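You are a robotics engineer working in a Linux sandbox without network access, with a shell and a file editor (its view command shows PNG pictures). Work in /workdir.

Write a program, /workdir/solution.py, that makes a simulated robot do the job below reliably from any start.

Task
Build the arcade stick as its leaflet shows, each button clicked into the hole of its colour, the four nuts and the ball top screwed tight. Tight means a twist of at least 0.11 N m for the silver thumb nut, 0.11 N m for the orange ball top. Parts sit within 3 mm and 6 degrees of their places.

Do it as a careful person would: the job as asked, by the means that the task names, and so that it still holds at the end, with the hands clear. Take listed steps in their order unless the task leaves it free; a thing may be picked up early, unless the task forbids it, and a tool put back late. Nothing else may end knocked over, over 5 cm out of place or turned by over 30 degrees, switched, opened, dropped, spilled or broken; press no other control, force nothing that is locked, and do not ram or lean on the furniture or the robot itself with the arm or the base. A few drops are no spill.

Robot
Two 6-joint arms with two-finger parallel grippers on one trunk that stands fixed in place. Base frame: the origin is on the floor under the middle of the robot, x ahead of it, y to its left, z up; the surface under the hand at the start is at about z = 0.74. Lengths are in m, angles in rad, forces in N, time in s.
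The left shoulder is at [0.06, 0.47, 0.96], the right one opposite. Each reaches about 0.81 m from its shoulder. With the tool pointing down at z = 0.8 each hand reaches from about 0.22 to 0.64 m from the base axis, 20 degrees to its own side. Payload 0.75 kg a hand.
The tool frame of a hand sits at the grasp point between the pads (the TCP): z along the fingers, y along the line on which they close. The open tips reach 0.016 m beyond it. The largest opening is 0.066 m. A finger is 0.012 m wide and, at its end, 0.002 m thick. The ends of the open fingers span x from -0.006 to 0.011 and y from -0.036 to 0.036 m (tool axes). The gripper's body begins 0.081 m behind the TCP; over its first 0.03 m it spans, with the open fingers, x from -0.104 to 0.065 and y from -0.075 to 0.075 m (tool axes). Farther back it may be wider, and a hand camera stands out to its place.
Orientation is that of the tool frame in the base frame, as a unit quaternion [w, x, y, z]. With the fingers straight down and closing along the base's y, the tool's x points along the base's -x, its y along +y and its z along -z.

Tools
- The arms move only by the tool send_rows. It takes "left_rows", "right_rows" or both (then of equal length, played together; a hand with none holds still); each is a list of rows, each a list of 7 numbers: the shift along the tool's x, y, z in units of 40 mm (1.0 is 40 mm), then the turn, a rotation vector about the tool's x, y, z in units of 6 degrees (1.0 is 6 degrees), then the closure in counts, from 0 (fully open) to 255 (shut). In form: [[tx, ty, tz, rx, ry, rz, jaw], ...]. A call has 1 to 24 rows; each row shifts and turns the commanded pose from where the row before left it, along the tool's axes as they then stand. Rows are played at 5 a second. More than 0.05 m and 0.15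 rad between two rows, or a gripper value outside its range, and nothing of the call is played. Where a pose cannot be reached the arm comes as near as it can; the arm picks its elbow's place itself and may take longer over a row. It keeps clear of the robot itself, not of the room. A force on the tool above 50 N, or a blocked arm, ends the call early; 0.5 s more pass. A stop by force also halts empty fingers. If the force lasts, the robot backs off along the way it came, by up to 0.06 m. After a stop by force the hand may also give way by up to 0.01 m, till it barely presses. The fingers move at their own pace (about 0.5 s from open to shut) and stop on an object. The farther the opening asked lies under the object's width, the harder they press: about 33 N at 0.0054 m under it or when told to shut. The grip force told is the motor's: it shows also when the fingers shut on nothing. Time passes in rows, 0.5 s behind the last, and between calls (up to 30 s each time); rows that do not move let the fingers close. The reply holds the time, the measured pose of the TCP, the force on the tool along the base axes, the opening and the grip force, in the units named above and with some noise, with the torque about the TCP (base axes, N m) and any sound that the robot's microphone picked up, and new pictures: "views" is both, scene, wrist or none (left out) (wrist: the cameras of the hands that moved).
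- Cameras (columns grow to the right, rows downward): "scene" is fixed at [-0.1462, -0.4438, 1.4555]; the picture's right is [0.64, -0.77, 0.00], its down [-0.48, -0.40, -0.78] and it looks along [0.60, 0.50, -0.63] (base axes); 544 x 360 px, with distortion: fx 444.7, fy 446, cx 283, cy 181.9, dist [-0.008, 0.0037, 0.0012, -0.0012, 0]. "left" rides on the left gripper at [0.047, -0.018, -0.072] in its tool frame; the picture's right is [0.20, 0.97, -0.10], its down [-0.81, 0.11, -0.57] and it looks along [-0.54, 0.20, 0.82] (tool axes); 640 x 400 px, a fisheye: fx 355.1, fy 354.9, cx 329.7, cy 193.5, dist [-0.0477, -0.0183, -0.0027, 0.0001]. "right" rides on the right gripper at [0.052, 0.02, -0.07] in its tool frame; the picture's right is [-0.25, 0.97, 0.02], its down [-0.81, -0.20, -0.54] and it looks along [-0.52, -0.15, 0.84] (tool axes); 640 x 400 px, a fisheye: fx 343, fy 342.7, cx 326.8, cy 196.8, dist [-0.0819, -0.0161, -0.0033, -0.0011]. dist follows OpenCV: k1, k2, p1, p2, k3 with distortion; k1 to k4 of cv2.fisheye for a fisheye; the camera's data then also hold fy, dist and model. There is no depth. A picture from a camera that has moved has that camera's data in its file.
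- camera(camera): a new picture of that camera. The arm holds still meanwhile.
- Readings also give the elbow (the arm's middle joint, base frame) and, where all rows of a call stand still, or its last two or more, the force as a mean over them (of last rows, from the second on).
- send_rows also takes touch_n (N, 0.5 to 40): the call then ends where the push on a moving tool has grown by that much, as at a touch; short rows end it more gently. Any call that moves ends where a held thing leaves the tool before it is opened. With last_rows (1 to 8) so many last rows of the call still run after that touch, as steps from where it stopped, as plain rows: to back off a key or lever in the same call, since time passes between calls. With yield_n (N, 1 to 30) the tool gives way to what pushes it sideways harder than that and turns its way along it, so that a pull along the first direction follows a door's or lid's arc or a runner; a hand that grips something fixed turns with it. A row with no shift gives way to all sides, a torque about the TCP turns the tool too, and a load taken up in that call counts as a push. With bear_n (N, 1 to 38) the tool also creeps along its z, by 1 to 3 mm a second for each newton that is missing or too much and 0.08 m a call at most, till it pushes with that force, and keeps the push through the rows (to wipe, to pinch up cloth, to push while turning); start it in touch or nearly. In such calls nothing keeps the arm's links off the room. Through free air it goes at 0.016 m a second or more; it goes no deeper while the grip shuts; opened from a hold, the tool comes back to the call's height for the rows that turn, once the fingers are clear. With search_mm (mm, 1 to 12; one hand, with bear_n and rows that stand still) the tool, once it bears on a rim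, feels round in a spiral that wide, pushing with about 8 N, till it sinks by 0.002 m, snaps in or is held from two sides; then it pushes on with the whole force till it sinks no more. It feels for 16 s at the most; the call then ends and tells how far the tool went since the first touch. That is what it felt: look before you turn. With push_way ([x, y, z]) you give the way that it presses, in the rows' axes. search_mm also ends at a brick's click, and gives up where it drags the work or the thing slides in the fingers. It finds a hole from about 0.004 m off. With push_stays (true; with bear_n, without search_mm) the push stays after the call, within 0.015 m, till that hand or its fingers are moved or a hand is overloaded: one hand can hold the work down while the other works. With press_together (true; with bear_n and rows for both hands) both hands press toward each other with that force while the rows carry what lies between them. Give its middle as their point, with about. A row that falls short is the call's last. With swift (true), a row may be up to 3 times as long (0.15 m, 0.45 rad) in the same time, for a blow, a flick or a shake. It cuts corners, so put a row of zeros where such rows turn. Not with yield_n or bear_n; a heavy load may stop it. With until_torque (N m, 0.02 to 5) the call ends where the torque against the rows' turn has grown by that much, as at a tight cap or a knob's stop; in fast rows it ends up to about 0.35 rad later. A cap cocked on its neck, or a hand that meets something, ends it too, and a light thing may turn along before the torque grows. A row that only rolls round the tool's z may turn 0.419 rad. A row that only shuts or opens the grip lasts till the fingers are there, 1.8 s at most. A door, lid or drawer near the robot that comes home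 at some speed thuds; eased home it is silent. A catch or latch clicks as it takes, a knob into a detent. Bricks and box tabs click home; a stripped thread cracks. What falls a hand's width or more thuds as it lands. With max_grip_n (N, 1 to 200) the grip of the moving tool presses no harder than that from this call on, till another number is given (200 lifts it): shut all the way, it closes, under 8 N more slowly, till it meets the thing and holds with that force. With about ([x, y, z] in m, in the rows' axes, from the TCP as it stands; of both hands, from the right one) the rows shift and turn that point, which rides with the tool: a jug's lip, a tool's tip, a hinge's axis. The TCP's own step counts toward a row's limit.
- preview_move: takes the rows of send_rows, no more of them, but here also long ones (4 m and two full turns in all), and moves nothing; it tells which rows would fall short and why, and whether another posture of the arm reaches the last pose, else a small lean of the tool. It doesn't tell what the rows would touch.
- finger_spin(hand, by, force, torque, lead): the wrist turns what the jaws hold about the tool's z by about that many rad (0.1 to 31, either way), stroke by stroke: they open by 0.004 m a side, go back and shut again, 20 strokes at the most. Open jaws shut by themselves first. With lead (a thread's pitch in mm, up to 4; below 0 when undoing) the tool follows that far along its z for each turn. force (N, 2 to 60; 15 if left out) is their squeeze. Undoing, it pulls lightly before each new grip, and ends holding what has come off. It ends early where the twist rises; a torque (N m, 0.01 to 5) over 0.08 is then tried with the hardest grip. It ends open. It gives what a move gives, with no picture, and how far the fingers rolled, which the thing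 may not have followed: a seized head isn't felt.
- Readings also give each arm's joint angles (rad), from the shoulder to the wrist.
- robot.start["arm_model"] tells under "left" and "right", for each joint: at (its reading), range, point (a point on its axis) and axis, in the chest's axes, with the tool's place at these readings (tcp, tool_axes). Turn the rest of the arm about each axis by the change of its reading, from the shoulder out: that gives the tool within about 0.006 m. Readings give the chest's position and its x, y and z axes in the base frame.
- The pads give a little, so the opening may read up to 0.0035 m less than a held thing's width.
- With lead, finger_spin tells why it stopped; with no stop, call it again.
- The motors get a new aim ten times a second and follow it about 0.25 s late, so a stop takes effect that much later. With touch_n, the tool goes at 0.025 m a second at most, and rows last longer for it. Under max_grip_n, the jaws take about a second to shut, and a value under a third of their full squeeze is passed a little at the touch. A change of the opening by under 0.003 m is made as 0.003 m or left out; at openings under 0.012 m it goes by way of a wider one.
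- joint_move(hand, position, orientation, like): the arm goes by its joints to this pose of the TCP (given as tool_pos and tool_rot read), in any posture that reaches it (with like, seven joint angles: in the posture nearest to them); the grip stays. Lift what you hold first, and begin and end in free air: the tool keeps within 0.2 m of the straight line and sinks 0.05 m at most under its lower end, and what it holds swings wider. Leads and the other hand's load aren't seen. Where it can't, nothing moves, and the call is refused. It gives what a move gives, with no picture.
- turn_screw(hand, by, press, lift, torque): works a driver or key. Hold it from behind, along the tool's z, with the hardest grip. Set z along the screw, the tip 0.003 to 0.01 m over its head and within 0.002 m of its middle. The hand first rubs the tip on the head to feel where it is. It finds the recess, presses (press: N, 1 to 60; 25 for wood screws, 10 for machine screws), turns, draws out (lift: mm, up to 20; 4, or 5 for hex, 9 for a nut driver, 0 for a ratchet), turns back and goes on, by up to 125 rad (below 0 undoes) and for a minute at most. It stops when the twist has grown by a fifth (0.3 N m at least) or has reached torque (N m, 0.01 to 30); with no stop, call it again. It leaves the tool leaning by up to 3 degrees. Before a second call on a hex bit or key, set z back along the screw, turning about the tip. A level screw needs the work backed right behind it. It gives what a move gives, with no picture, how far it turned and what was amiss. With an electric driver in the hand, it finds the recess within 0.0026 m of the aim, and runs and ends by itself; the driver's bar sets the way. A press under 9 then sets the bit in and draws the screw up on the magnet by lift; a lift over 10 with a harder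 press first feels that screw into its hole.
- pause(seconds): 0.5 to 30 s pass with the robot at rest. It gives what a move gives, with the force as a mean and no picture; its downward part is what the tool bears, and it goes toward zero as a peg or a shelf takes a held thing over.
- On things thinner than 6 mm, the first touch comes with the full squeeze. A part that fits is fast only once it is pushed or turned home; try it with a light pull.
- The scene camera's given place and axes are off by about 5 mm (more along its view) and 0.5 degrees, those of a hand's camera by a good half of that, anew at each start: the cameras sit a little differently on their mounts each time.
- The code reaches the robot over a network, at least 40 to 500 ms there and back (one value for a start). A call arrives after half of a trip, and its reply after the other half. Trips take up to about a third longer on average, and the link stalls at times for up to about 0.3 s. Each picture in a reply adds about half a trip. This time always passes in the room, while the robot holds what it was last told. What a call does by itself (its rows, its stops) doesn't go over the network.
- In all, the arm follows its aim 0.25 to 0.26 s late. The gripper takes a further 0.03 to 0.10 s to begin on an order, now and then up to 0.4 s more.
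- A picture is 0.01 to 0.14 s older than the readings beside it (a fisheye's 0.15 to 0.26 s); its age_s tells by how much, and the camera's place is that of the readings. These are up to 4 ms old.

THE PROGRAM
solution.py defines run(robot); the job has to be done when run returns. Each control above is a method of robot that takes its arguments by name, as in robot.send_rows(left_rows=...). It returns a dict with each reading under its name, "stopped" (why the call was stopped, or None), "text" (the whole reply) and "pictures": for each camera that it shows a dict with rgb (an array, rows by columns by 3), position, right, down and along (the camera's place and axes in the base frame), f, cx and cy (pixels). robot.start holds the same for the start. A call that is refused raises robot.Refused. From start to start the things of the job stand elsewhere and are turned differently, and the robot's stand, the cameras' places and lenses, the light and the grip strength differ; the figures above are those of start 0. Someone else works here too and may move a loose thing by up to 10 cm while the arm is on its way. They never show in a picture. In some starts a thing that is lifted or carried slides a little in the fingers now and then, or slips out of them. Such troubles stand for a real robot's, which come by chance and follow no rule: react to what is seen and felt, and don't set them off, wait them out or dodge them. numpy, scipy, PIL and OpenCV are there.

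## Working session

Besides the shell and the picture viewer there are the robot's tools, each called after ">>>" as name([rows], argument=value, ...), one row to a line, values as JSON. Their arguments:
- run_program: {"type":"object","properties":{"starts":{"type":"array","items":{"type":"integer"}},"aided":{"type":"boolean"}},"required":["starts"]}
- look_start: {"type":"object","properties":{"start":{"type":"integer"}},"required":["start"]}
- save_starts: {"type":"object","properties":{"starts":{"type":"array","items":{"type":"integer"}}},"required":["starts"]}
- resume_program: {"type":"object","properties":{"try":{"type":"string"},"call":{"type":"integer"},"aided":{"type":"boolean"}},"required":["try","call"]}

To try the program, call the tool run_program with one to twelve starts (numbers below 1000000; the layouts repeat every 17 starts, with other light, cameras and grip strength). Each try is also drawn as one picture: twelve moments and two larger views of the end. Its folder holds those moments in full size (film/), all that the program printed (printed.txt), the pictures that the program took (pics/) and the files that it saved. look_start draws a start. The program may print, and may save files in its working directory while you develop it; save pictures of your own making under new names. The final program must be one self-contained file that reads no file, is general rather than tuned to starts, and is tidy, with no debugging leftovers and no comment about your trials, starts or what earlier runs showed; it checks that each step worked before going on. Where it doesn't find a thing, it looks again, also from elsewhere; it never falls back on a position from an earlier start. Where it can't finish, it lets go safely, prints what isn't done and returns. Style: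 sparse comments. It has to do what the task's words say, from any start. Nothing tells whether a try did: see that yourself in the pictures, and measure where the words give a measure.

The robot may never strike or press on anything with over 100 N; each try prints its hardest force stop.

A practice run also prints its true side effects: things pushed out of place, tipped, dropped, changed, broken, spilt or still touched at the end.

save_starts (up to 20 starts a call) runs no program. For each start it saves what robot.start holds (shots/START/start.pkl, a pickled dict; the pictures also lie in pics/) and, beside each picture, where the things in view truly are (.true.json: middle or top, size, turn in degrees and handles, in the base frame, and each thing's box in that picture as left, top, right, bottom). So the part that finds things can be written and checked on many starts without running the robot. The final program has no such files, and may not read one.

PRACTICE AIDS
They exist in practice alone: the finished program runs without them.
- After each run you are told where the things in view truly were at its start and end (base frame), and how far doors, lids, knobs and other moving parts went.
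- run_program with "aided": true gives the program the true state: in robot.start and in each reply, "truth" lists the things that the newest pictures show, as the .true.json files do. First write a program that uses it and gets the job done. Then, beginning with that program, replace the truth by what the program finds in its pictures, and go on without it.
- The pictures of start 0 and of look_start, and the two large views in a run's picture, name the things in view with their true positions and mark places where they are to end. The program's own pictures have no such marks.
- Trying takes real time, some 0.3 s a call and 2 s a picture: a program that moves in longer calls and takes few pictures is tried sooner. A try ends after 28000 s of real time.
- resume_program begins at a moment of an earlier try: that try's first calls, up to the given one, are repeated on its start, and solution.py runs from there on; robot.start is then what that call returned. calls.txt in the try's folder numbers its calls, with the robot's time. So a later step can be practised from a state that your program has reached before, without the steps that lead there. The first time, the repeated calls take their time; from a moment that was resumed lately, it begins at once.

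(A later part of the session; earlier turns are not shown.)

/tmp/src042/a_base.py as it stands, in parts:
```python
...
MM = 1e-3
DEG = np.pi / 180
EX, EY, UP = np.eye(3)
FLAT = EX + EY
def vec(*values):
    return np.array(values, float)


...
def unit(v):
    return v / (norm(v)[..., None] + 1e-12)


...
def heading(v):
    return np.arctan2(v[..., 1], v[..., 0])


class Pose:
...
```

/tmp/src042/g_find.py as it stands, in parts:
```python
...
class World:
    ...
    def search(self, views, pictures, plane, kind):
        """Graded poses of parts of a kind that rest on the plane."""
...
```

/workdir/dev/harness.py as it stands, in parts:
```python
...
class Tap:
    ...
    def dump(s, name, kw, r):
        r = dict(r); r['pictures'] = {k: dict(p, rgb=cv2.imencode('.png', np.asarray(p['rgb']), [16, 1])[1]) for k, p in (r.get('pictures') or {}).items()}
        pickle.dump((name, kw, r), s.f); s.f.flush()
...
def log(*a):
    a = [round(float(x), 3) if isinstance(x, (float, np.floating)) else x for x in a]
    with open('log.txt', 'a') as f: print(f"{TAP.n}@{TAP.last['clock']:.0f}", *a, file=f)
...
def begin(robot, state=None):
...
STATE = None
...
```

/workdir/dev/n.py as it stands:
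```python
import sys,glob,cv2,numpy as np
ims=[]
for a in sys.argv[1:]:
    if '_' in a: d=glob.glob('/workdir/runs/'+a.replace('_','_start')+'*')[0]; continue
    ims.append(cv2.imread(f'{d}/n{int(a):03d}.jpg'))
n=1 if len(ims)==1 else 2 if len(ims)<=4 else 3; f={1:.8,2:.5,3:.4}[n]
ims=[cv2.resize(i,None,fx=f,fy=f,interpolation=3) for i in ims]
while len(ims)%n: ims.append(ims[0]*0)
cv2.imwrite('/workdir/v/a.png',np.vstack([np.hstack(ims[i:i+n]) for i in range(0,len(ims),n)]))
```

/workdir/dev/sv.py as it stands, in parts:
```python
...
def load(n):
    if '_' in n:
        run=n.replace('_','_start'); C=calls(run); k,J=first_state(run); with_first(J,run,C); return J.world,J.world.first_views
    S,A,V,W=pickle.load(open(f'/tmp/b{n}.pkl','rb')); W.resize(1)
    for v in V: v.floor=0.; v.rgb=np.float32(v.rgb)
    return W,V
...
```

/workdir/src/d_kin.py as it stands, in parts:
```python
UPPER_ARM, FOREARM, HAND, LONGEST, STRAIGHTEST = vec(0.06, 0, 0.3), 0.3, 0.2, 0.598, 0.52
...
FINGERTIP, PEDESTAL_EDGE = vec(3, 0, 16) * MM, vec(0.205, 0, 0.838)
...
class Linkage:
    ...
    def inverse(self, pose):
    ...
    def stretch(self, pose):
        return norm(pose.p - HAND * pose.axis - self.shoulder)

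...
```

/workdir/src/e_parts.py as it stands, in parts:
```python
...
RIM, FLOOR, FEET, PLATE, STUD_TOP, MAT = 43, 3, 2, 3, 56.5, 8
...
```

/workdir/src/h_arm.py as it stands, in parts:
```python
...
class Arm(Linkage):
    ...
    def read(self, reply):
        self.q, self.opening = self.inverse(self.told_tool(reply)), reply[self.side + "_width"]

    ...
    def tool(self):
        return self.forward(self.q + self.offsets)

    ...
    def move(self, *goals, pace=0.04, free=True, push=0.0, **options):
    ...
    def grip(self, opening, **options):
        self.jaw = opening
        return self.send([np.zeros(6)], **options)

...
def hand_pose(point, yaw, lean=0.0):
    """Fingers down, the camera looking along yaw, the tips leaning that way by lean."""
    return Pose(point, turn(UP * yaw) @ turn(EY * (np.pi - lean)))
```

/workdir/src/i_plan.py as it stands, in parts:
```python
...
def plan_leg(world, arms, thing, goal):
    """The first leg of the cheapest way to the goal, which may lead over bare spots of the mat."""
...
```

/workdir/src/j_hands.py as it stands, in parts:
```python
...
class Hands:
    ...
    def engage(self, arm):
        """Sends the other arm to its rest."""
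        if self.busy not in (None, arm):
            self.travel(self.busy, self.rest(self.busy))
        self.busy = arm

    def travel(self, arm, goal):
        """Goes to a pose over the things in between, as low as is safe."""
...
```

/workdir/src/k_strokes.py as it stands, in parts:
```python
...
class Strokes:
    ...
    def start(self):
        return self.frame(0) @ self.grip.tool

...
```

View /workdir/v/a.png

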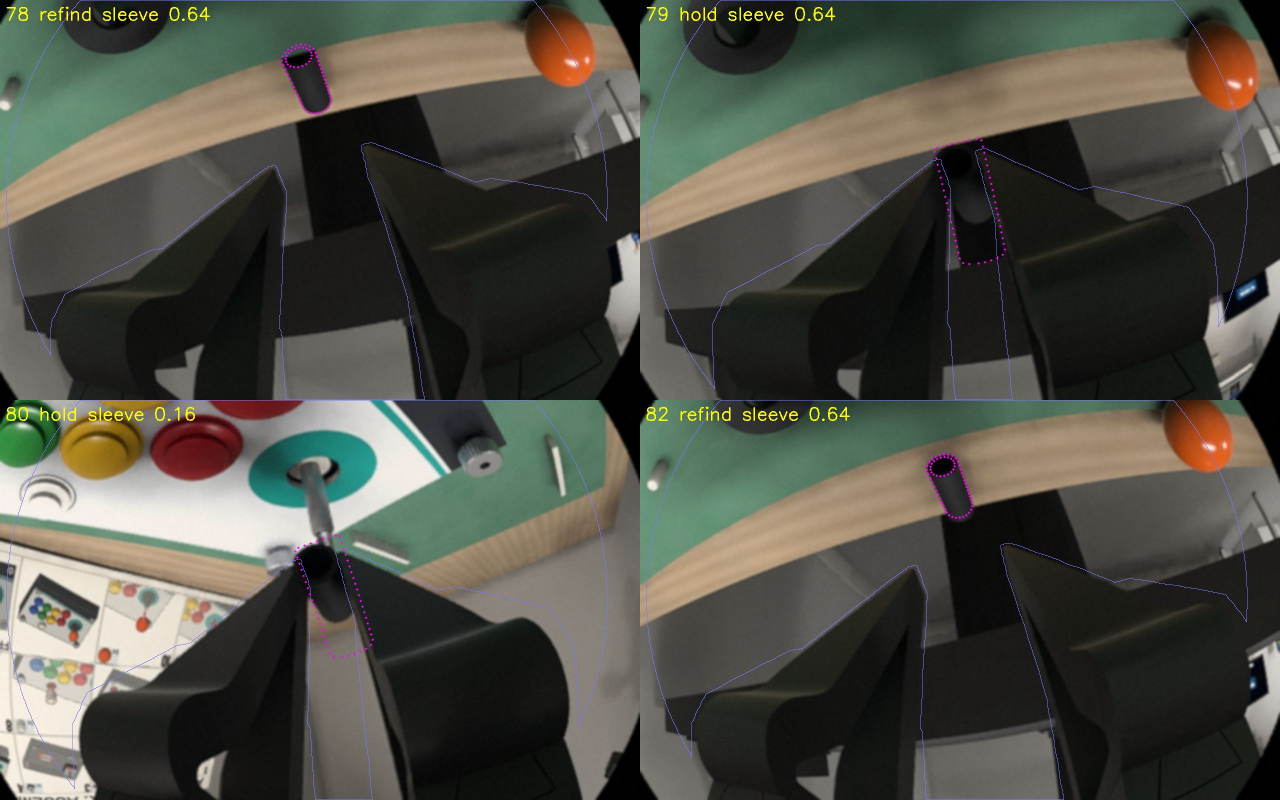

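```bash
cd /workdir && cat > dev/legs.py <<'E'
import glob,re,sys,collections
res=collections.defaultdict(list)
for f in sorted(sum((glob.glob(f'/workdir/runs/{r}*/log.txt') for r in sys.argv[1:]),[])):
    cur=None
    for l in open(f):
        m=re.search(r'LEG (\w+) (\w+) (-?\d+) (True|False)',l)
        if m:
            k=m[1] if m[1] not in('red','green','blue','yellow','white') else 'button'
            cur=dict(f=f.split('/')[3].replace('start',''),n=0,sb=[]); res[k,m[4],int(m[3])].append(cur); continue
        if cur is None: continue
        if re.search(r'\d+ +at \[',l): cur['n']+=1
        if 'SETBACK' in l and 'not where' not in l and not cur['sb']: cur['sb'].append(l.split('SETBACK')[1].strip())
for k in sorted(res):
    v=res[k]; bad=[c for c in v if c['sb']]
    short=lambda s:'slip' if 'left the tool' in s or 'slipped' in s else 'noin' if 'go in' in s else 'miss' if 'missed' in s else 'down' if 'get down' in s else s[-12:]
    print(k[0],k[1][0],k[2],'n',len(v),'at %.1f'%(sum(c['n'] for c in v)/len(v)),' '.join(c['f']+':'+short(c['sb'][0]) for c in bad))
E
python3 dev/legs.py 040 042 043 044 045; export OMP_NUM_THREADS=1; python3 dev/n.py 045_181 91 92 93 95
```

```text
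ball F 0 n 6 at 0.0 
ball T -24 n 1 at 5.0 
ball T 0 n 11 at 5.3 
ball T 8 n 9 at 6.3 
ball T 16 n 4 at 5.0 
ball T 24 n 4 at 5.8 
ball T 40 n 7 at 8.1 044_154:noin
ball T 46 n 1 at 11.0 
board F -12 n 2 at 0.0 
board F 0 n 7 at 0.0 
board F 8 n 6 at 0.0 
board F 24 n 1 at 0.0 
board F 32 n 2 at 0.0 
board T -36 n 6 at 5.5 
board T -24 n 2 at 5.0 
board T 0 n 2 at 5.0 
board T 8 n 1 at 5.0 
board T 16 n 15 at 5.4 040_131:miss 045_182:miss
board T 24 n 9 at 5.0 
board T 32 n 2 at 5.0 
board T 40 n 3 at 5.0 
button F -46 n 1 at 0.0 
button F 0 n 46 at 0.0 
button F 8 n 6 at 0.0 
button F 32 n 2 at 0.0 
button F 40 n 3 at 0.0 
button F 88 n 3 at 0.0 
button F 252 n 1 at 0.0 
button T -46 n 4 at 5.0 
button T -36 n 5 at 5.0 
button T -24 n 8 at 6.8 
button T 0 n 53 at 5.1 
button T 8 n 61 at 5.6 045_178:noin
button T 16 n 70 at 5.4 
button T 24 n 76 at 5.5 043_154: in its hole 043_162:down 044_173:down 045_174:down
button T 32 n 54 at 5.2 044_154: in its hole 044_154:er its place 044_154:noin 044_154:miss 045_185:miss
button T 40 n 10 at 5.5 
button T 46 n 5 at 6.8 
button T 52 n 1 at 8.0 
lever F -24 n 2 at 0.0 
lever F 8 n 5 at 0.0 
lever F 16 n 4 at 0.0 
lever F 24 n 4 at 0.0 
lever F 32 n 1 at 0.0 
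lever F 46 n 3 at 0.0 044_170:slip
lever T -24 n 2 at 5.0 
lever T 0 n 3 at 6.0 
lever T 8 n 3 at 5.0 
lever T 16 n 10 at 5.3 
lever T 24 n 2 at 5.0 
lever T 32 n 4 at 5.0 
lever T 40 n 15 at 4.3 042_158: not come up
lever T 52 n 3 at 2.7 042_169: not come up 042_169: not come up
nut F -88 n 3 at 0.0 
nut F 144 n 1 at 0.0 042_167:an it seemed
nut T -24 n 2 at 2.5 040_129:miss
nut T -12 n 11 at 7.5 043_167:slip 045_180:noin
nut T 0 n 41 at 5.1 042_158:slip 042_158:slip 042_167:n its thread 043_154:slip 043_158:slip 043_158:slip 043_167:slip 045_184:noin
nut T 8 n 46 at 4.8 040_139:an it seemed 042_154:ot get tight 043_154:slip 043_162:slip 043_167:slip
nut T 16 n 22 at 5.4 
nut T 24 n 17 at 5.2 043_162:ot get tight
nut T 32 n 21 at 4.8 042_154:ot get tight 043_154:ot get tight 043_158:ot get tight 043_167:ot get tight 045_175:down
nut T 40 n 2 at 8.0 
nut T 46 n 4 at 6.5 043_162:ot get tight
panel T -46 n 1 at 0.0 045_183:slip
panel T -36 n 4 at 0.0 045_183:miss 045_183:miss 045_183:miss 045_183:miss
panel T 0 n 21 at 5.1 
panel T 8 n 4 at 5.0 
panel T 16 n 7 at 5.0 
panel T 32 n 9 at 4.0 042_154:measured one 045_183:miss 045_183:slip
panel T 52 n 1 at 0.0 045_183:slip
sleeve F 76 n 2 at 0.0 
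sleeve F 88 n 2 at 0.0 
sleeve T -56 n 3 at 8.0 045_185:end that way 045_185:in its place
sleeve T -46 n 3 at 5.0 045_181:er its place
sleeve T 0 n 12 at 6.3 
sleeve T 8 n 13 at 6.3 
sleeve T 16 n 5 at 6.0 
sleeve T 24 n 2 at 6.0 
sleeve T 46 n 2 at 6.0 
washer T 0 n 29 at 6.3 040_139:noin 040_139:miss 040_139:miss
washer T 8 n 7 at 6.9 
washer T 16 n 6 at 8.0 
```

View /workdir/v/a.png

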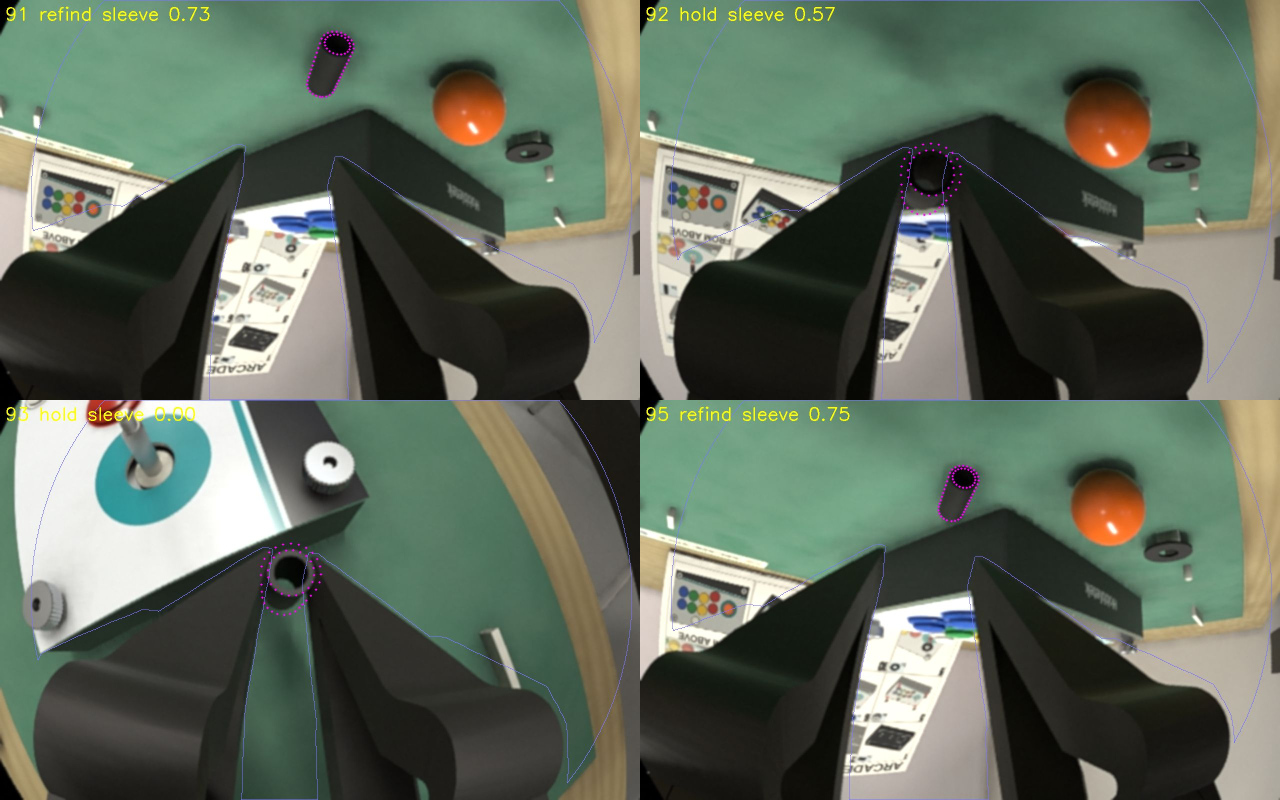

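```bash
cd /workdir && cat mk.py; cat dev/full.py; ls dev | tr '\n' ' '; ls runs/045_start183 | tr '\n' ' '; cat dev/ed.py
```

```text
import sys,glob,zlib,base64
s=''.join(open(f).read() for f in sorted(glob.glob('/workdir/src/[a-z]_*.py')))
if len(sys.argv)>1:
    s+=open('/workdir/dev/harness.py').read()+open(sys.argv[1]).read()+'\n'
    for a in sys.argv[2:]: s+=('STATE=%r'%base64.b64encode(zlib.compress(open(a,'rb').read())) if a.endswith('.pkl') else a)+'\n'
else: s=''.join(l for l in s.splitlines(True) if '# DEV' not in l)
compile(s,'solution.py','exec'); open('/workdir/solution.py','w').write(s)
def run(robot):
    import traceback
    job=begin(robot,STATE)
    try: job.build()
    except Trouble as e: log('GIVING UP',e)
    except Exception: log('CRASH',traceback.format_exc()); return
    job.retire(); log('END',[s.kind for st in job.stages for s in st if not s.done],round(time.time()-T0))
allb.sh boxfit.py c.py case5.pkl cl.py depth.py drift.py drop.py ed.py ends.py explib.py fake.py fing.pkl fing0.py fing1.py fing2.py fr.py full.py g5.pkl g6.pkl geo.py geom.py harness.py holds.py ins.py insp.py kin1.py kin2.py lags.py legs.py lg.sh lib.py mont.py n.py pan0.py pan1.py plan0.py plan1.py planall.sh plot.py ramp.py rf.py sb.sh slips.py st.sh stagea.py stageb.py sv.py svall.sh svt.py sw.py sw2.py sw3.py sw4.py sw5.py sw6.py swv.py t.py t1.py t10.py t11.py t2.py t3.py t4.py t5.py t6.py t7.py t8.py t9.py top.py tw.py unused.py work.py x1.py x2.py x3.py x4.py x41.py x5.py x6.py x7.py calls.pkl calls.txt film film.png log.txt n001.jpg n002.jpg n003.jpg n004.jpg n005.jpg n006.jpg n007.jpg n008.jpg n009.jpg n010.jpg n011.jpg n012.jpg n013.jpg n014.jpg n015.jpg n016.jpg n017.jpg n018.jpg n019.jpg n020.jpg n021.jpg n022.jpg n023.jpg n024.jpg n025.jpg n026.jpg n027.jpg n028.jpg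 n029.jpg n030.jpg n031.jpg n032.jpg n033.jpg n034.jpg n035.jpg n036.jpg n037.jpg n038.jpg n039.jpg n040.jpg n041.jpg n042.jpg n043.jpg n044.jpg n045.jpg n046.jpg n047.jpg n048.jpg n049.jpg n050.jpg n051.jpg n052.jpg n053.jpg n054.jpg n055.jpg n056.jpg n057.jpg n058.jpg n059.jpg n060.jpg n061.jpg n062.jpg n063.jpg n064.jpg n065.jpg n066.jpg n067.jpg n068.jpg n069.jpg n070.jpg n071.jpg n072.jpg n073.jpg n074.jpg n075.jpg n076.jpg n077.jpg n078.jpg n079.jpg n080.jpg n081.jpg n082.jpg n083.jpg n084.jpg n085.jpg n086.jpg n087.jpg n088.jpg n089.jpg n090.jpg n091.jpg n092.jpg n093.jpg n094.jpg n095.jpg n096.jpg n097.jpg n098.jpg n099.jpg n100.jpg notes.pkl pics printed.txt solution.py state1015.pkl state1039.pkl state1063.pkl state1099.pkl state1120.pkl state1141.pkl state1163.pkl state1189.pkl state1209.pkl state1229.pkl state1254.pkl state1289.pkl state142.pkl state193.pkl state244.pkl state295.pkl state346.pkl state406.pkl state417.pkl state431.pkl state45.pkl state453.pkl state595.pkl state64.pkl state820.pkl state83.pkl state920.pkl import glob,re
def path(k): return glob.glob(f'/workdir/src/{k}_*.py')[0] if len(k)==1 else '/workdir/'+k
def sub(k,a,b,n=1):
    p=path(k); s=open(p).read(); assert s.count(a)>=1,('missing',a); assert n==0 or s.count(a)==n,('many',a,s.count(a)); open(p,'w').write(s.replace(a,b))
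def span(s,name):
    m=list(re.finditer(r'^( *)(@.*\n *)?(def|class) '+name+r'\b',s,re.M)); assert len(m)==1,(name,len(m)); m=m[0]
    e=re.compile(r'\n+ {0,%d}\S'%len(m.group(1))).search(s,m.end())
    return m.start(),(e.start()+1 if e else len(s))
def put(k,name,text):
    "replace a def/class by text"
    p=path(k); s=open(p).read(); a,b=span(s,name); text=text.strip('\n')
    open(p,'w').write(s[:a]+text+'\n'+s[b:] if text else s[:a].rstrip('\n')+'\n'+s[b:])
def after(k,name,text):
    p=path(k); s=open(p).read(); a,b=span(s,name); text=text.strip('\n')
    open(p,'w').write(s[:b]+('\n' if text[0]==' ' else '\n\n')+text+'\n'+s[b:])
```

```bash
cd /workdir && cat dev/harness.py | cut -c1-200; cat src/d_kin.py | head -70
```

```text
import pickle, time, sys
np.set_printoptions(precision=2, suppress=True, linewidth=200)
class Tap:
    def __init__(s, robot):
        s.robot, s.start, s.Refused, s.n = robot, robot.start, robot.Refused, 0
        s.f = open('calls.pkl', 'wb'); s.dump('start', {}, robot.start); s.last = robot.start
    def dump(s, name, kw, r):
        r = dict(r); r['pictures'] = {k: dict(p, rgb=cv2.imencode('.png', np.asarray(p['rgb']), [16, 1])[1]) for k, p in (r.get('pictures') or {}).items()}
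        pickle.dump((name, kw, r), s.f); s.f.flush()
    def __getattr__(s, name):
        if name.startswith('__'): raise AttributeError(name)
        def f(**kw):
            s.n += 1
            try: r = getattr(s.robot, name)(**kw)
            except s.Refused as e: s.dump(name, kw, {'refused': str(e)}); raise
            s.dump(name, kw, r)
            if 'clock' in r: s.last = r
            if name != 'camera' and extra(r) not in ('', 'Done.'): log('      >>', name, extra(r)[:400])
            return r
        return f
    def __reduce__(s): return (dict, ())
def extra(r):
    return ' | '.join(l for l in r['text'].split('\n') if not l.startswith(('clock', 'left_', 'right_', 'chest', 'stops so far', 'hardest press', 'left joints', 'right joints')))
TAP = None; NOTE = [0]; T0 = time.time()
def log(*a):
    a = [round(float(x), 3) if isinstance(x, (float, np.floating)) else x for x in a]
    with open('log.txt', 'a') as f: print(f"{TAP.n}@{TAP.last['clock']:.0f}", *a, file=f)
def note(tag, view, thing, fit, *more):
    NOTE[0] += 1; s = 2
    im = cv2.resize(view.rgb.clip(0, 255).astype(np.uint8), None, fx=s, fy=s, interpolation=cv2.INTER_CUBIC)
    cs, _ = cv2.findContours(cv2.resize(view.free, None, fx=s, fy=s, interpolation=0), cv2.RETR_LIST, cv2.CHAIN_APPROX_SIMPLE); cv2.drawContours(im, cs, -1, (120, 120, 255), 1)
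    for u in (view.project(fit.pose(thing.shape.edges(fit.pose.inv(view.pose.p))[0])) + .5) * s - .5: cv2.circle(im, tuple((u * 16).astype(int).tolist()), 28, (255, 0, 255), -1, cv2.LINE_AA, 4)
    cv2.putText(im, f'{NOTE[0]} {tag} {thing.kind} {fit.support:.2f}', (10, 40), 0, 1.2, (255, 255, 0), 2)
    with open('notes.pkl', 'ab') as f: pickle.dump((NOTE[0], TAP.n, tag, thing.kind, (thing.pose.p, thing.pose.R), (fit.pose.p, fit.pose.R), (view.pose.p, view.pose.R), np.packbits(view.free)), f)
    cv2.imwrite(f'n{NOTE[0]:03d}.jpg', im[..., ::-1], [1, 80])
    log(f'   #{NOTE[0]}', tag, thing.kind, f'{fit.support:.2f}/{fit.share:.2f}', (fit.pose(thing.shape.middle) - thing.middle) / MM, (turn_of(fit.pose.R @ thing.pose.R.T) / DEG).round(1), *more)
def begin(robot, state=None):
    global TAP
    TAP = Tap(robot)
    if state is None: return Job(TAP)
    import base64, zlib
    TAP.n, NOTE[0], job = Unp(io.BytesIO(zlib.decompress(base64.b64decode(state)))).load()
    for a in job.arms: a.robot = TAP
    job.world.resize(1)
    return job
import io
class Pk(pickle.Pickler):
    def persistent_id(s, o): return o.__name__ if isinstance(o, type) and o.__module__ == Pose.__module__ else None
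class Unp(pickle.Unpickler):
    def persistent_load(s, n): return globals()[n]
def setback(job, e):
    import traceback
    log('SETBACK', e if isinstance(e, Trouble) else traceback.format_exc())
def checkpoint(job):
    for a in job.arms: a.last_view = copy.copy(a.last_view); a.last_view.rgb = np.zeros_like(a.last_view.rgb)
    keep, job.world.first_views = job.world.first_views, []
    with open(f'state{TAP.n}.pkl', 'wb') as f: Pk(f).dump((TAP.n, NOTE[0], job))
    job.world.first_views = keep
    log('CHECKPOINT', round(time.time() - T0))
STATE = None
def get(job, t, p, rest=0):
    W = job.world; seat = Pose(vec(*p) * W.size)
    for a in job.arms:
        if a.load is t:
            n = SYMMETRY.get(t.kind, 24); y = (W.case.pose.inv @ t.pose).yaw
            return a, getattr(job, 'seat', flat_pose(seat.p, y - wrap(y, 2 * np.pi / n)))
    a, job.seat = job.fetch(t, seat + rest * W.size * UP); job.seat = job.seat - rest * W.size * UP; checkpoint(job); return a, job.seat
def tr(name,z=.765):
    if 'truth' not in TAP.last: return ''
    r=TAP.camera(camera='scene'); return [(t['centre'],t['yaw'],t['tilt'],t['foot_top_z'][0]) for t in r['truth'] if any(n in t['name'] for n in name.split()) and t['centre'][2]>z]


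UPPER_ARM, FOREARM, HAND, LONGEST, STRAIGHTEST = vec(0.06, 0, 0.3), 0.3, 0.2, 0.598, 0.52
JOINT_AXES = (UP, EY, EY, UP, EY, UP)
JOINT_LOW = vec(-2.85, -1.45, 0.48, -1.95, 0.2, -2.89)
JOINT_HIGH = vec(2.85, 1.21, 2.65, 1.95, 2.04, 2.89)
JOINT_SPARE = vec(0.15, 0.01, 0.15, 0.15, 0.12, 0.12)
FINGERTIP, PEDESTAL_EDGE = vec(3, 0, 16) * MM, vec(0.205, 0, 0.838)


def finger_solids(opening):
    """Convex pieces of both fingers in the tool frame."""
    tip = np.vstack([box((-2, 7.9), (0, 2), (16,)), box((-18.6, 17), (4.5, 22.3), (-30,))])
    root = np.vstack([box((-17, 16.5), (3.5, 22), (-24,)), box((-20, 19), (4, 27), (-33,)),
                      box((-26, 26), (4, 29), (-45, -52)), box((-26, 22), (4, 20), (-75,))])
    return [(solid * MM + EY * opening / 2) * vec(1, side, 1) for solid in (tip, root) for side in (1, -1)]


def finger_outline(opening):
    y = opening / 2 / MM
    sides = (((-18.6, y + 4.55, -30), (-2, y, 16), 20), ((-1.5, y, 16.1), (7.4, y, 16.1), 8),
             ((7.9, y + 1.95, 16), (14.7, y + 17.2, -18.5), 20))
    return Shape(MM, lines=[straight_edge(a * vec(1, side, 1), b * vec(1, side, 1), -side * DARKER, count)
                            for a, b, count in sides for side in (1, -1)])


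class Linkage:
    """One arm's geometry, its joints' zero errors and the place of its camera."""

    def __init__(self, start, side):
        self.side = side
        self.signs = vec(-1, 1, 1, -1, 1, -1) if side == "left" else np.ones(6)
        self.shoulder = vec(*start["arm_model"][side]["point"][1]) + start["chest position"]
        self.offsets, self.gain = np.zeros(6), np.ones(3)
        self.told_mount = self.told_tool(start).inv @ self.told_camera(start["pictures"][side])
        self.mount = self.told_mount

    def told_tool(self, reading):
        joints = np.delete(reading[self.side + "_joint angles"], 2) * self.signs
        return Pose(reading[self.side + "_tool_pos"], self.forward(joints).R)

    @staticmethod
    def told_camera(picture):
        return Pose(picture["position"], turn(turn_of(np.c_[picture["right"], picture["down"], picture["along"]])))

    def frames(self, q):
        pose, frames = Pose(self.shoulder), []
        for axis, angle, link in zip(JOINT_AXES, q, (0 * UP, UPPER_ARM, FOREARM * UP, 0 * UP, 0 * UP, HAND * UP)):
            frames.append((pose.p, pose.R @ axis))
            R = pose.R @ turn(axis * angle)
            pose = Pose(pose.p + R @ link, R)
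        return pose, np.array(frames)

    def forward(self, q):
        return self.frames(q)[0]

    def inverse(self, pose):
        wrist = pose.p - HAND * pose.axis - self.shoulder
        upper, kink = norm(UPPER_ARM), np.arctan2(UPPER_ARM[0], UPPER_ARM[2])
        bend = np.arccos(np.clip((norm(wrist) ** 2 - upper ** 2 - FOREARM ** 2) / (2 * upper * FOREARM), -1, 1))
        lean = (np.arctan2(norm(wrist[..., :2]), wrist[..., 2])
                - np.arctan2(FOREARM * np.sin(bend), upper + FOREARM * np.cos(bend)))
        W = Rotation.from_euler("ZY", np.stack([heading(wrist), lean + bend], -1)).inv().as_matrix() @ pose.R
        return np.stack([heading(wrist), lean - kink, bend + kink, heading(W[..., 2]),
                         np.arccos(np.clip(W[..., 2, 2], -1, 1)), np.arctan2(W[..., 2, 1], -W[..., 2, 0])], -1)

    def margins(self, pose):
        q = self.inverse(pose) - self.offsets
        return np.minimum(q - JOINT_LOW, JOINT_HIGH - q)
```

```bash
cd /workdir && cat > dev/x50.py <<'E'
def run(robot):
    job=begin(robot,STATE); W=job.world; arm=job.arms[0]; th=W.panel
    leg=plan_leg(W,job.arms,th,W.case.pose@Pose(vec(0,0,RIM)*W.size))
    bases={'panel':leg.start@leg.grip.tool+0.03*UP,'far':hand_pose((.388,-.116,.80),heading(vec(.328,-.586,0)),24*DEG),'nut':hand_pose((.374,.17,.80),heading(vec(.483,-.474,0)),32*DEG),'up':hand_pose((.40,.30,.81),0.3)}
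    rng=np.random.default_rng(0); job.engage(arm)
    for name,base in bases.items():
      for rep in range(5):
        for var in 'ABCD':
            goal=base+rng.uniform(-.004,.004,3)
            job.travel(arm,goal+vec(*rng.uniform(-.05,.03,1),*rng.uniform(0,.05,1),.07)); job.travel(arm,goal+7*MM*UP)
            out=[]; qs=[]
            for k in range(4):
                hop=goal+(3 if var in 'AC' else 6)*MM*UP
                arm.move(*[hop]*(1 if var in 'AB' else 2),goal,pace=0.01)
                out.append((arm.tool(FINGERTIP)-goal(FINGERTIP))/MM); qs.append(arm.inverse(arm.tool)-arm.inverse(goal))
            with open('exp.pkl','ab') as f: pickle.dump((name,var,np.array(out),np.array(qs),arm.lag.copy(),arm.inverse(goal+3*MM*UP)-arm.inverse(goal)),f)
E
export OMP_NUM_THREADS=1; python3 mk.py dev/x50.py runs/045_start183/state83.pkl
```

```text
(no output)
```

>>> resume_program(try="045_start183", call=83)

```text
start 183: the program ran to its end; ended at 1197 s after 488 calls; force stops 0; side effects: none; picture: runs/046_start183/film.png
truly, at the start (base frame, m): encoder board middle [0.538, -0.313, 0.758], turned -104.0 degrees; lever unit middle [0.644, -0.13, 0.784], turned -21.0 degrees; control panel middle [0.572, 0.24, 0.759], turned 160.0 degrees; shaft sleeve middle [0.324, -0.104, 0.76], turned 63.0 degrees; dust washer middle [0.394, 0.002, 0.753], turned -111.0 degrees; silver thumb nut middle [0.384, 0.109, 0.752], turned 146.0 degrees; silver thumb nut middle [0.357, 0.01, 0.752], turned -67.0 degrees; silver thumb nut middle [0.506, 0.147, 0.752], turned -44.0 degrees; silver thumb nut middle [0.428, 0.091, 0.752], turned -123.0 degrees; red arcade button middle [0.469, -0.408, 0.751], turned -106.0 degrees; red arcade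 button middle [0.375, -0.205, 0.758], turned -151.0 degrees; yellow arcade button middle [0.302, -0.166, 0.758], turned 35.0 degrees; yellow arcade button middle [0.421, -0.38, 0.751], turned -8.0 degrees; green arcade button middle [0.343, -0.358, 0.751], turned 66.0 degrees; green arcade button middle [0.262, -0.375, 0.751], turned 18.0 degrees; blue arcade button middle [0.301, -0.219, 0.758], turned -171.0 degrees
truly, at the end (base frame, m): encoder board middle [0.529, -0.043, 0.76], turned -104.0 degrees; lever unit middle [0.553, 0.055, 0.788], turned -14.0 degrees; control panel middle [0.572, 0.24, 0.759], turned 160.0 degrees; shaft sleeve middle [0.324, -0.104, 0.76], turned 63.0 degrees; dust washer middle [0.394, 0.002, 0.753], turned -111.0 degrees; silver thumb nut middle [0.384, 0.109, 0.752], turned 146.0 degrees; silver thumb nut middle [0.357, 0.01, 0.752], turned -67.0 degrees; silver thumb nut middle [0.506, 0.147, 0.752], turned -44.0 degrees; silver thumb nut middle [0.428, 0.091, 0.752], turned -123.0 degrees; red arcade button middle [0.469, -0.408, 0.751], turned -106.0 degrees; red arcade button middle [0.375, -0.205, 0.758], turned -151.0 degrees; yellow arcade button middle [0.302, -0.166, 0.758], turned 35.0 degrees; yellow arcade button middle [0.421, -0.38, 0.751], turned -8.0 degrees; green arcade button middle [0.343, -0.358, 0.751], turned 66.0 degrees; green arcade button middle [0.262, -0.375, 0.751], turned 18.0 degrees; blue arcade button middle [0.301, -0.219, 0.758], turned -171.0 degrees
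```

```bash
cd /workdir && cat > dev/e50.py <<'E'
import pickle,sys,numpy as np,collections
np.set_printoptions(precision=1,suppress=True,linewidth=200)
f=open(sys.argv[1],'rb'); D=collections.defaultdict(list)
try:
    while 1: r=pickle.load(f); D[r[0],r[1]].append(r[2:])
except EOFError: pass
for k,v in D.items():
    e=np.array([x[0] for x in v]); q=np.array([x[1] for x in v])
    print(k,'xy',np.sqrt((e[...,:2]**2).sum(-1).mean(0)),'z',np.sqrt((e[...,2]**2).mean(0)),'qrms',1e3*np.sqrt((q[:,1:]**2).mean((0,1))), ('fric %s dq %s'%(1e3*v[-1][2][:,1],1e3*v[-1][3])) if k[1]=='A' else '')
E
python3 dev/e50.py runs/046_start183/exp.pkl
```

```text
('panel', 'A') xy [1.4 2.2 1.7 1.9] z [1.8 2.4 3.4 4.1] qrms [ 0.5  7.1 11.8  1.3  6.1  2.7] fric [ 4.8 11.7  5.2  1.1  1.4  5.9] dq [ 0.  -4.6 -0.9 -0.2  4.9 -2.6]
('panel', 'B') xy [1.6 2.1 1.2 1.5] z [1.9 3.9 1.7 4.1] qrms [ 1.2  8.4 13.3  1.6  8.   5.3] 
('panel', 'C') xy [1.2 1.6 1.9 2.3] z [1.8 1.5 2.4 3.4] qrms [ 1.7  4.6 13.2  1.1  7.8  3.5] 
('panel', 'D') xy [1.4 1.9 0.8 2.1] z [1.4 2.2 1.1 2.2] qrms [ 1.1  6.8 14.7  1.4  7.9  4.8] 
('far', 'A') xy [1.6 2.2 1.4 2. ] z [1.6 2.7 4.7 4.9] qrms [ 0.9  6.6 11.5  3.   8.7  2.4] fric [ 4.6 14.8  4.8  1.   1.8  2.5] dq [ 0.  -4.2 -1.8  0.   5.9 -0. ]
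('far', 'B') xy [2.1 1.6 1.2 1.5] z [3.2 3.8 4.  4. ] qrms [ 0.9  6.8 12.6  2.  11.   3.8] 
('far', 'C') xy [1.8 2.4 2.  1.7] z [3.1 4.  4.8 4.3] qrms [ 1.2  9.4 16.5  2.9 10.3  2.6] 
('far', 'D') xy [1.8 2.4 1.8 1.5] z [2.7 3.  2.6 1.7] qrms [2.  4.7 8.4 2.8 6.1 4.2] 
('nut', 'A') xy [6.2 5.2 5.  5.5] z [4.6 3.7 3.  3. ] qrms [ 1.6  3.3  2.7 40.  27.6 42. ] fric [4.7 9.9 5.4 2.2 3.7 4. ] dq [  0.   -8.9  -0.5  63.    9.  -63.1]
('nut', 'B') xy [7.  6.9 6.7 7. ] z [4.5 3.2 3.  3.1] qrms [ 1.4  2.3  1.3 30.8 35.9 32.7] 
('nut', 'C') xy [6.9 6.9 6.4 6.5] z [4.  3.7 3.1 3.1] qrms [ 1.7  2.   2.6 45.2 36.2 45.8] 
('nut', 'D') xy [7.2 6.3 7.4 7.1] z [3.3 3.6 3.4 3.9] qrms [ 1.7  2.7  2.6 28.5 34.5 29.9] 
('up', 'A') xy [55.5 54.6 54.6 52.3] z [13.7 12.1 13.6 11.9] qrms [  1.1   2.2   2.9   4.2 259.1   4.2] fric [6.3 9.4 5.7 1.1 1.5 2.9] dq [ 0.  -6.9 -1.8 -0.   8.7  0. ]
('up', 'B') xy [49.6 48.5 46.4 45.1] z [11.4 10.4  9.5  8.4] qrms [  0.8   2.7   3.5   4.9 221.9   5. ] 
('up', 'C') xy [41.1 39.1 38.6 37.4] z [7.8 7.1 6.7 6.4] qrms [  1.2   1.7   2.6   4.4 182.2   3.9] 
('up', 'D') xy [33.6 32.4 31.2 30. ] z [5.5 4.9 4.6 4. ] qrms [  2.6   3.2   3.9   3.4 146.9   3.6] 
```

```bash
cd /workdir && cat > /tmp/e.py <<'E'
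exec(open('dev/e50.py').read().split('for k,v')[0])
for k in [('panel','A'),('far','A'),('far','D')]:
    print(k)
    for x in D[k]: print('  z',x[0][:,2],'sh',1e3*x[1][:,1],'el',1e3*x[1][:,2],'wr',1e3*x[1][:,4],'lag',1e3*x[2][[1,2,4]].ravel())
E
python3 /tmp/e.py runs/046_start183/exp.pkl; cat dev/cl.py
```

```text
('panel', 'A')
  z [ 2.5 -0.2 -5.9 -6.2] sh [-5.4  5.1 12.2  9.4] el [ 0.5 -7.6 -2.6  5.7] wr [-4.8  9.   6.1 -0.2] lag [-29.2  11.9 -11.7   7.7   6.    2.8]
  z [ 0.9 -3.3 -0.  -0.7] sh [-2.5 -8.4 -1.3 -3.5] el [ 1.2 29.1  4.1 10.3] wr [ -3.2 -12.5   7.4  -3.1] lag [-20.9  12.9 -22.9   7.6  11.6   2.9]
  z [-2.4  0.5 -4.2 -2. ] sh [ 3.2  9.4  7.2 -1.2] el [  2.2 -20.6  -0.3  11. ] wr [-0.2  7.3 -4.4 -1.2] lag [-29.5  12.9 -13.    5.6   4.3   1.2]
  z [-1.2 -3.9 -2.1 -5.9] sh [2.5 1.7 4.7 7.4] el [-0.7 11.6 -2.8  6.2] wr [ 2.2 -3.7 -1.1 -8.2] lag [-28.5  12.3 -16.9   5.4   3.6   1.2]
  z [-1.5 -1.2 -1.6 -2.8] sh [ 1.7  1.9 11.2  7.2] el [  2.3   0.8 -16.6  -4. ] wr [-1.3 -0.1  7.6  1.9] lag [-32.2  11.7  -5.6   5.2  -2.2   1.4]
('far', 'A')
  z [ 0.6 -0.8 -8.9 -1.5] sh [-0.  12.8 15.4 -1.8] el [ -1.2 -24.1  -3.1   7.7] wr [-1.8 15.2 -3.4 -1.9] lag [-31.   11.4 -17.9   4.7   4.8   2.6]
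  z [ 0.2 -4.6 -4.2 -8.7] sh [-1.9  6.7  8.6  4. ] el [ 3.9 -2.  -6.5 20. ] wr [ -5.1  10.2   9.8 -18.1] lag [-28.8   9.9 -19.6   6.1   2.6   2.4]
  z [ 2.2 -2.6 -1.3 -2.9] sh [-4.9 -3.9  6.4  5.8] el [ 2.9 16.3 -9.5 -3.7] wr [  1.  -11.4   7.1   4.9] lag [-17.8  10.4 -29.7   5.9  12.2   2.3]
  z [ 0.9 -0.9  0.2 -5.7] sh [-3.9 -2.2  2.5  1.5] el [ 7.6  5.  -5.4 12.5] wr [-13.8   6.1   1.9  -1.1] lag [-24.3  12.2 -27.7   4.9   8.2   1.8]
  z [-2.5 -2.9  3.1 -1. ] sh [-3.7 -0.5  2.5  0.3] el [ 15.3   8.  -14.7   3.3] wr [-9.7  1.3  9.1 -5.7] lag [-20.9  14.8 -31.5   4.8  10.5   1.8]
('far', 'D')
  z [ 1.  -2.3  3.  -1.3] sh [ 1.9  3.1 -2.4  2.3] el [-7.8 -0.8 -2.9  0.7] wr [ 7.8  5.6 -2.7 -6. ] lag [-23.8  11.1 -16.    6.1   6.2   2.4]
  z [ 2.2  0.6 -1.3  0.6] sh [-0.5 -0.8  3.1 -4.2] el [-5.7 -0.5 -2.3  5.8] wr [3.1 1.2 1.2 0.3] lag [-25.4  10.2 -13.9   6.    5.2   2.3]
  z [-5.4  1.9  4.1  2.4] sh [ 7.9  5.4 -4.3 -0.8] el [ -1.7 -15.8  -3.1  -5. ] wr [8.7 5.2 0.4 0.7] lag [-23.6  11.7 -15.8   5.    4.9   1.8]
  z [-0.7  4.9  0.6 -0.2] sh [-1.7 -5.9 -2.7 -5.1] el [ 6.4 -2.3  1.6 10. ] wr [-6.8 -0.9  7.  -1.9] lag [-22.1  14.2 -24.4   4.8   8.6   1.8]
  z [ 1.   3.2 -2.7 -2.7] sh [-1.7 -5.2 -6.1  9.9] el [  0.5   1.8  20.7 -13.8] wr [  0.2  -4.7 -12.7  14.8] lag [-21.5  14.1 -30.4   4.8  12.    1.8]
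import sys; sys.path.insert(0,'/workdir/dev')
from lib import *
run=sys.argv[1].replace('_','_start'); C=calls(run); off=int(sys.argv[4]) if len(sys.argv)>4 else 0
for i in range(int(sys.argv[2]),int(sys.argv[3])+1):
    n,kw,r=C[i-off]; s='left' if 'left_rows' in kw or kw.get('hand')=='left' else 'right'
    if n!='camera': print(i,n,s,len(kw.get(s+'_rows',[])),r['clock'],r[s+'_tool_pos'],r[s+'_force'],r[s+'_width'],r['text'].partition('heard')[2][:20].split('\n')[0])
    else: print(i,'camera')
```

```bash
cd /workdir && cat > dev/x50.py <<'E'
def run(robot):
    job=begin(robot,STATE); W=job.world; arm=job.arms[0]; th=W.panel
    leg=plan_leg(W,job.arms,th,W.case.pose@Pose(vec(0,0,RIM)*W.size))
    bases={'panel':leg.start@leg.grip.tool+0.03*UP,'far':hand_pose((.388,-.116,.80),heading(vec(.328,-.586,0)),24*DEG)}
    rng=np.random.default_rng(0); job.engage(arm); lag0=arm.lag.copy(); doubt0=arm.lag_doubt.copy(); log(lag0.T*1e3)
    for name,base in bases.items():
      log(name,arm.stretch(base),arm.inverse(base))
      for rep in range(4):
        goal=base+rng.uniform(-.003,.003,3)
        for var in 'ANDMGH':
            job.travel(arm,goal+vec(*rng.uniform(-.05,.0,1),*rng.uniform(0,.05,1),.07)); arm.lag=lag0.copy(); arm.lag_doubt=doubt0.copy(); arm.in_step=False; job.travel(arm,goal+7*MM*UP)
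            out=[]; qs=[]; inward=unit((arm.shoulder-goal.p+HAND*goal.axis)*FLAT)
            for k in range(5):
                hop=goal+dict(A=3,N=3,D=6,M=6,G=10,H=5)[var]*MM*UP+(var=='H')*1.5*MM*inward
                arm.move(*[hop]*(1 if var in 'AN' else 2),goal,pace=0.012,free=var not in 'NM')
                out.append((arm.tool(FINGERTIP)-goal(FINGERTIP))/MM); qs.append(arm.inverse(arm.tool)-arm.inverse(goal))
            with open('exp.pkl','ab') as f: pickle.dump((name,var,np.array(out),np.array(qs),arm.lag.copy(),arm.inverse(goal+3*MM*UP)-arm.inverse(goal)),f)
E
export OMP_NUM_THREADS=1; python3 mk.py dev/x50.py runs/045_start183/state83.pkl
```

```text
(no output)
```

>>> resume_program(try="045_start183", call=83)

```text
start 183: the program ran to its end; ended at 863 s after 434 calls; force stops 0; side effects: none; picture: runs/047_start183/film.png
truly, at the start (base frame, m): encoder board middle [0.538, -0.313, 0.758], turned -104.0 degrees; lever unit middle [0.644, -0.13, 0.784], turned -21.0 degrees; control panel middle [0.572, 0.24, 0.759], turned 160.0 degrees; shaft sleeve middle [0.324, -0.104, 0.76], turned 63.0 degrees; dust washer middle [0.394, 0.002, 0.753], turned -111.0 degrees; silver thumb nut middle [0.384, 0.109, 0.752], turned 146.0 degrees; silver thumb nut middle [0.357, 0.01, 0.752], turned -67.0 degrees; silver thumb nut middle [0.506, 0.147, 0.752], turned -44.0 degrees; silver thumb nut middle [0.428, 0.091, 0.752], turned -123.0 degrees; red arcade button middle [0.469, -0.408, 0.751], turned -106.0 degrees; red arcade button middle [0.375, -0.205, 0.758], turned -151.0 degrees; yellow arcade button middle [0.302, -0.166, 0.758], turned 35.0 degrees; yellow arcade button middle [0.421, -0.38, 0.751], turned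 -8.0 degrees; green arcade button middle [0.343, -0.358, 0.751], turned 66.0 degrees; green arcade button middle [0.262, -0.375, 0.751], turned 18.0 degrees; blue arcade button middle [0.301, -0.219, 0.758], turned -171.0 degrees
truly, at the end (base frame, m): encoder board middle [0.529, -0.043, 0.76], turned -104.0 degrees; lever unit middle [0.553, 0.055, 0.788], turned -14.0 degrees; control panel middle [0.572, 0.24, 0.759], turned 160.0 degrees; shaft sleeve middle [0.324, -0.104, 0.76], turned 63.0 degrees; dust washer middle [0.394, 0.002, 0.753], turned -111.0 degrees; silver thumb nut middle [0.384, 0.109, 0.752], turned 146.0 degrees; silver thumb nut middle [0.357, 0.01, 0.752], turned -67.0 degrees; silver thumb nut middle [0.506, 0.147, 0.752], turned -44.0 degrees; silver thumb nut middle [0.428, 0.091, 0.752], turned -123.0 degrees; red arcade button middle [0.469, -0.408, 0.751], turned -106.0 degrees; red arcade button middle [0.375, -0.205, 0.758], turned -151.0 degrees; yellow arcade button middle [0.302, -0.166, 0.758], turned 35.0 degrees; yellow arcade button middle [0.421, -0.38, 0.751], turned -8.0 degrees; green arcade button middle [0.343, -0.358, 0.751], turned 66.0 degrees; green arcade button middle [0.262, -0.375, 0.751], turned 18.0 degrees; blue arcade button middle [0.301, -0.219, 0.758], turned -171.0 degrees
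```

```bash
cd /workdir && cat runs/047_start183/log.txt | head -5; python3 dev/e50.py runs/047_start183/exp.pkl; sed -i "s/for k in .*/for k in [(a,b) for a in sys.argv[2].split() for b in sys.argv[3]]:/; s/,'lag'.*/)/" /tmp/e.py; python3 /tmp/e.py runs/047_start183/exp.pkl far NM
```

```text
84@184 [[  2.25 -11.43  -9.29   0.66   3.98   3.58]
 [  5.11  12.28   8.15   2.5    2.78   6.15]]
84@184 panel 0.589 [-0.24  1.12  0.67 -0.5   1.61  2.08]
301@525 far 0.591 [-1.06  1.11  0.65  0.    0.96 -0.  ]
('panel', 'A') xy [2.3 1.3 1.  2.1 1.1] z [3.1 4.8 2.8 4.4 2.1] qrms [ 1.   8.6 11.8  1.8  8.2  4. ] fric [ 5.1 12.   8.1  1.7  2.7  6.1] dq [ 0.  -4.6 -1.  -0.2  4.9 -2.7]
('panel', 'N') xy [2.4 2.5 2.5 2.9 2. ] z [3.8 4.7 5.  6.5 5.3] qrms [ 0.7  8.9 10.2  1.6  7.5  4.1] 
('panel', 'D') xy [2.  1.9 2.3 1.  0.9] z [2.9 1.7 4.2 2.5 1.4] qrms [ 1.4 11.2 16.6  2.2 10.2  6.2] 
('panel', 'M') xy [2.4 2.4 2.1 2.3 2.1] z [2.2 2.7 3.  3.8 3.1] qrms [ 1.3  9.2 13.7  1.9  9.5  4.3] 
('panel', 'G') xy [1.8 1.3 2.3 1.  1. ] z [2.5 1.4 2.5 1.2 1.3] qrms [ 1.1  6.6 11.5  1.6  8.1  4.4] 
('panel', 'H') xy [1.3 1.2 0.6 2.  1.1] z [1.8 1.3 0.9 1.  0.8] qrms [ 0.2  8.5 15.9  2.2  8.3  4.4] 
('far', 'A') xy [1.4 3.3 2.7 2.6 2.5] z [2.9 8.8 5.8 3.  5.4] qrms [ 1.2  5.1 15.4  2.5  9.2  2.3] fric [ 5.3 11.9  8.1  1.5  2.8  5.3] dq [ 0.  -4.1 -2.  -0.   6.1  0. ]
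('far', 'N') xy [2.2 2.3 2.4 1.4 3. ] z [4.6 6.  6.6 3.3 5.6] qrms [ 1.4  5.7 12.1  2.6  9.4  4. ] 
('far', 'D') xy [3.9 1.6 1.8 2.  1.7] z [8.  2.9 2.5 3.7 2.2] qrms [ 0.4  8.4 17.4  3.3 11.1  4.7] 
('far', 'M') xy [1.8 2.6 2.2 2.1 2.7] z [2.8 5.1 5.6 4.4 5.9] qrms [ 0.6  7.  11.6  2.5 10.2  1.7] 
('far', 'G') xy [2.9 2.7 2.5 1.5 1.9] z [5.2 4.3 4.  4.3 4. ] qrms [ 1.2 10.9 19.8  3.8 10.9  4.3] 
('far', 'H') xy [2.  1.  1.5 0.9 0.6] z [3.  1.6 1.1 0.5 1.2] qrms [0.9 4.1 8.6 2.  6.5 3.2] 
('far', 'N')
  z [-5.5 -7.3 -5.6 -4.  -6.8] sh [5.2 5.3 0.2 0.6 1.5] el [ 7.3 13.2 18.2 10.2 18.8] wr [ -8.6 -14.6 -16.4  -3.9 -15.4]
  z [ -3.4  -6.7 -10.8  -1.9  -2.2] sh [8.8 8.7 6.8 7.4 6.7] el [ -8.4   0.6  18.1 -10.3  -8.8] wr [ 7.5  6.6 -8.   9.9 12. ]
  z [-2.2 -3.3 -2.5 -4.9 -7.1] sh [-2.   3.2 -0.1  0.9  1.1] el [10.8  3.1  8.3 13.6 16.7] wr [ -6.9  -0.4  -7.3 -10.6   1.2]
  z [-6.2 -5.8 -4.4  0.1 -5. ] sh [8.9 7.  7.9 8.2 8.4] el [ -1.8   3.1  -2.6 -17.5  -2.9] wr [10.9 -1.2  0.6 11.2  5.4]
('far', 'M')
  z [-3.2 -5.1 -3.8 -2.5 -3.2] sh [-4.8  7.2 -3.  -3.7 12.5] el [ 18.4  -1.9  16.9  13.4 -18.8] wr [-6.7 11.6 -6.9 -1.9 23.3]
  z [-2.  -5.6 -6.2 -4.5 -7.4] sh [ 5.4 10.8  7.3  8.7  6.8] el [-5.8 -8.3  3.6 -5.   8.5] wr [ 6.3 17.4 -1.   6.2 -4.3]
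  z [-4.  -5.6 -7.6 -5.  -8.5] sh [ 1.4  8.5  5.8 11.9  2.8] el [  8.3  -1.2  11.3 -10.5  19. ] wr [-0.8  4.6 -6.2 11.4 -6.9]
  z [-1.  -3.8 -3.7 -4.9  0.5] sh [ 0.5  3.1 -1.6 -0.4 -0.7] el [ 1.9  5.7 16.  15.5  0.6] wr [ -1.5  -5.9 -14.5  -8.2  -3. ]
```

```bash
cd /workdir && sed -n 70,103p src/d_kin.py | grep -n -A8 "def stretch" ; cat > dev/x50.py <<'E'
def run(robot):
    job=begin(robot,STATE); W=job.world; arm=job.arms[0]; th=W.panel
    at=lambda r,a:hand_pose(arm.shoulder*FLAT+vec(r*np.cos(a),r*np.sin(a),.815),a+.3)
    bases={'far':hand_pose((.388,-.116,.80),heading(vec(.328,-.586,0)),24*DEG),'57':at(.57,-.3),'50':at(.50,-.3),'37':at(.37,-.3)}
    rng=np.random.default_rng(0); job.engage(arm); lag0=arm.lag.copy(); doubt0=arm.lag_doubt.copy(); log(lag0.T*1e3)
    for name,base in bases.items():
      log(name,arm.stretch(base),arm.inverse(base))
      for rep in range(4):
        goal=base+rng.uniform(-.003,.003,3)
        for var in 'AHIJ':
            job.travel(arm,goal+vec(*rng.uniform(-.05,.0,1),*rng.uniform(0,.05,1),.07)); arm.lag=lag0.copy(); arm.lag_doubt=doubt0.copy(); arm.in_step=False; job.travel(arm,goal+7*MM*UP)
            out=[]; qs=[]; inward=unit((arm.shoulder-goal.p+HAND*goal.axis)*FLAT)
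            for k in range(4):
                hop=goal+dict(A=3,H=5,I=5,J=3)[var]*MM*UP+(var!='A')*1.5*MM*inward
                arm.move(*[hop]*(1 if var in 'AI' else 2),goal,pace=0.012)
                out.append((arm.tool(FINGERTIP)-goal(FINGERTIP))/MM); qs.append(arm.inverse(arm.tool)-arm.inverse(goal))
            arm.move(goal-5*MM*UP,pace=0.004,free=False); out.append((arm.tool(FINGERTIP)-goal(FINGERTIP))/MM+5*UP)
            with open('exp.pkl','ab') as f: pickle.dump((name,var,np.array(out),np.array(qs),arm.lag.copy(),arm.inverse(goal+3*MM*UP)-arm.inverse(goal)),f)
E
export OMP_NUM_THREADS=1; python3 mk.py dev/x50.py runs/045_start183/state83.pkl
```

```text
2:    def stretch(self, pose):
3-        return norm(pose.p - HAND * pose.axis - self.shoulder)
4-
5-    def drawn_in(self, pose):
6-        """The pose, shifted toward the shoulder if it is beyond the arm's length."""
7-        wrist = pose.p - HAND * pose.axis - self.shoulder
8-        return pose - unit(wrist * FLAT) * max(norm(wrist[:2]) - np.sqrt(LONGEST ** 2 - wrist[2] ** 2), 0)
9-
10-    def leant_in(self, pose, point):
```

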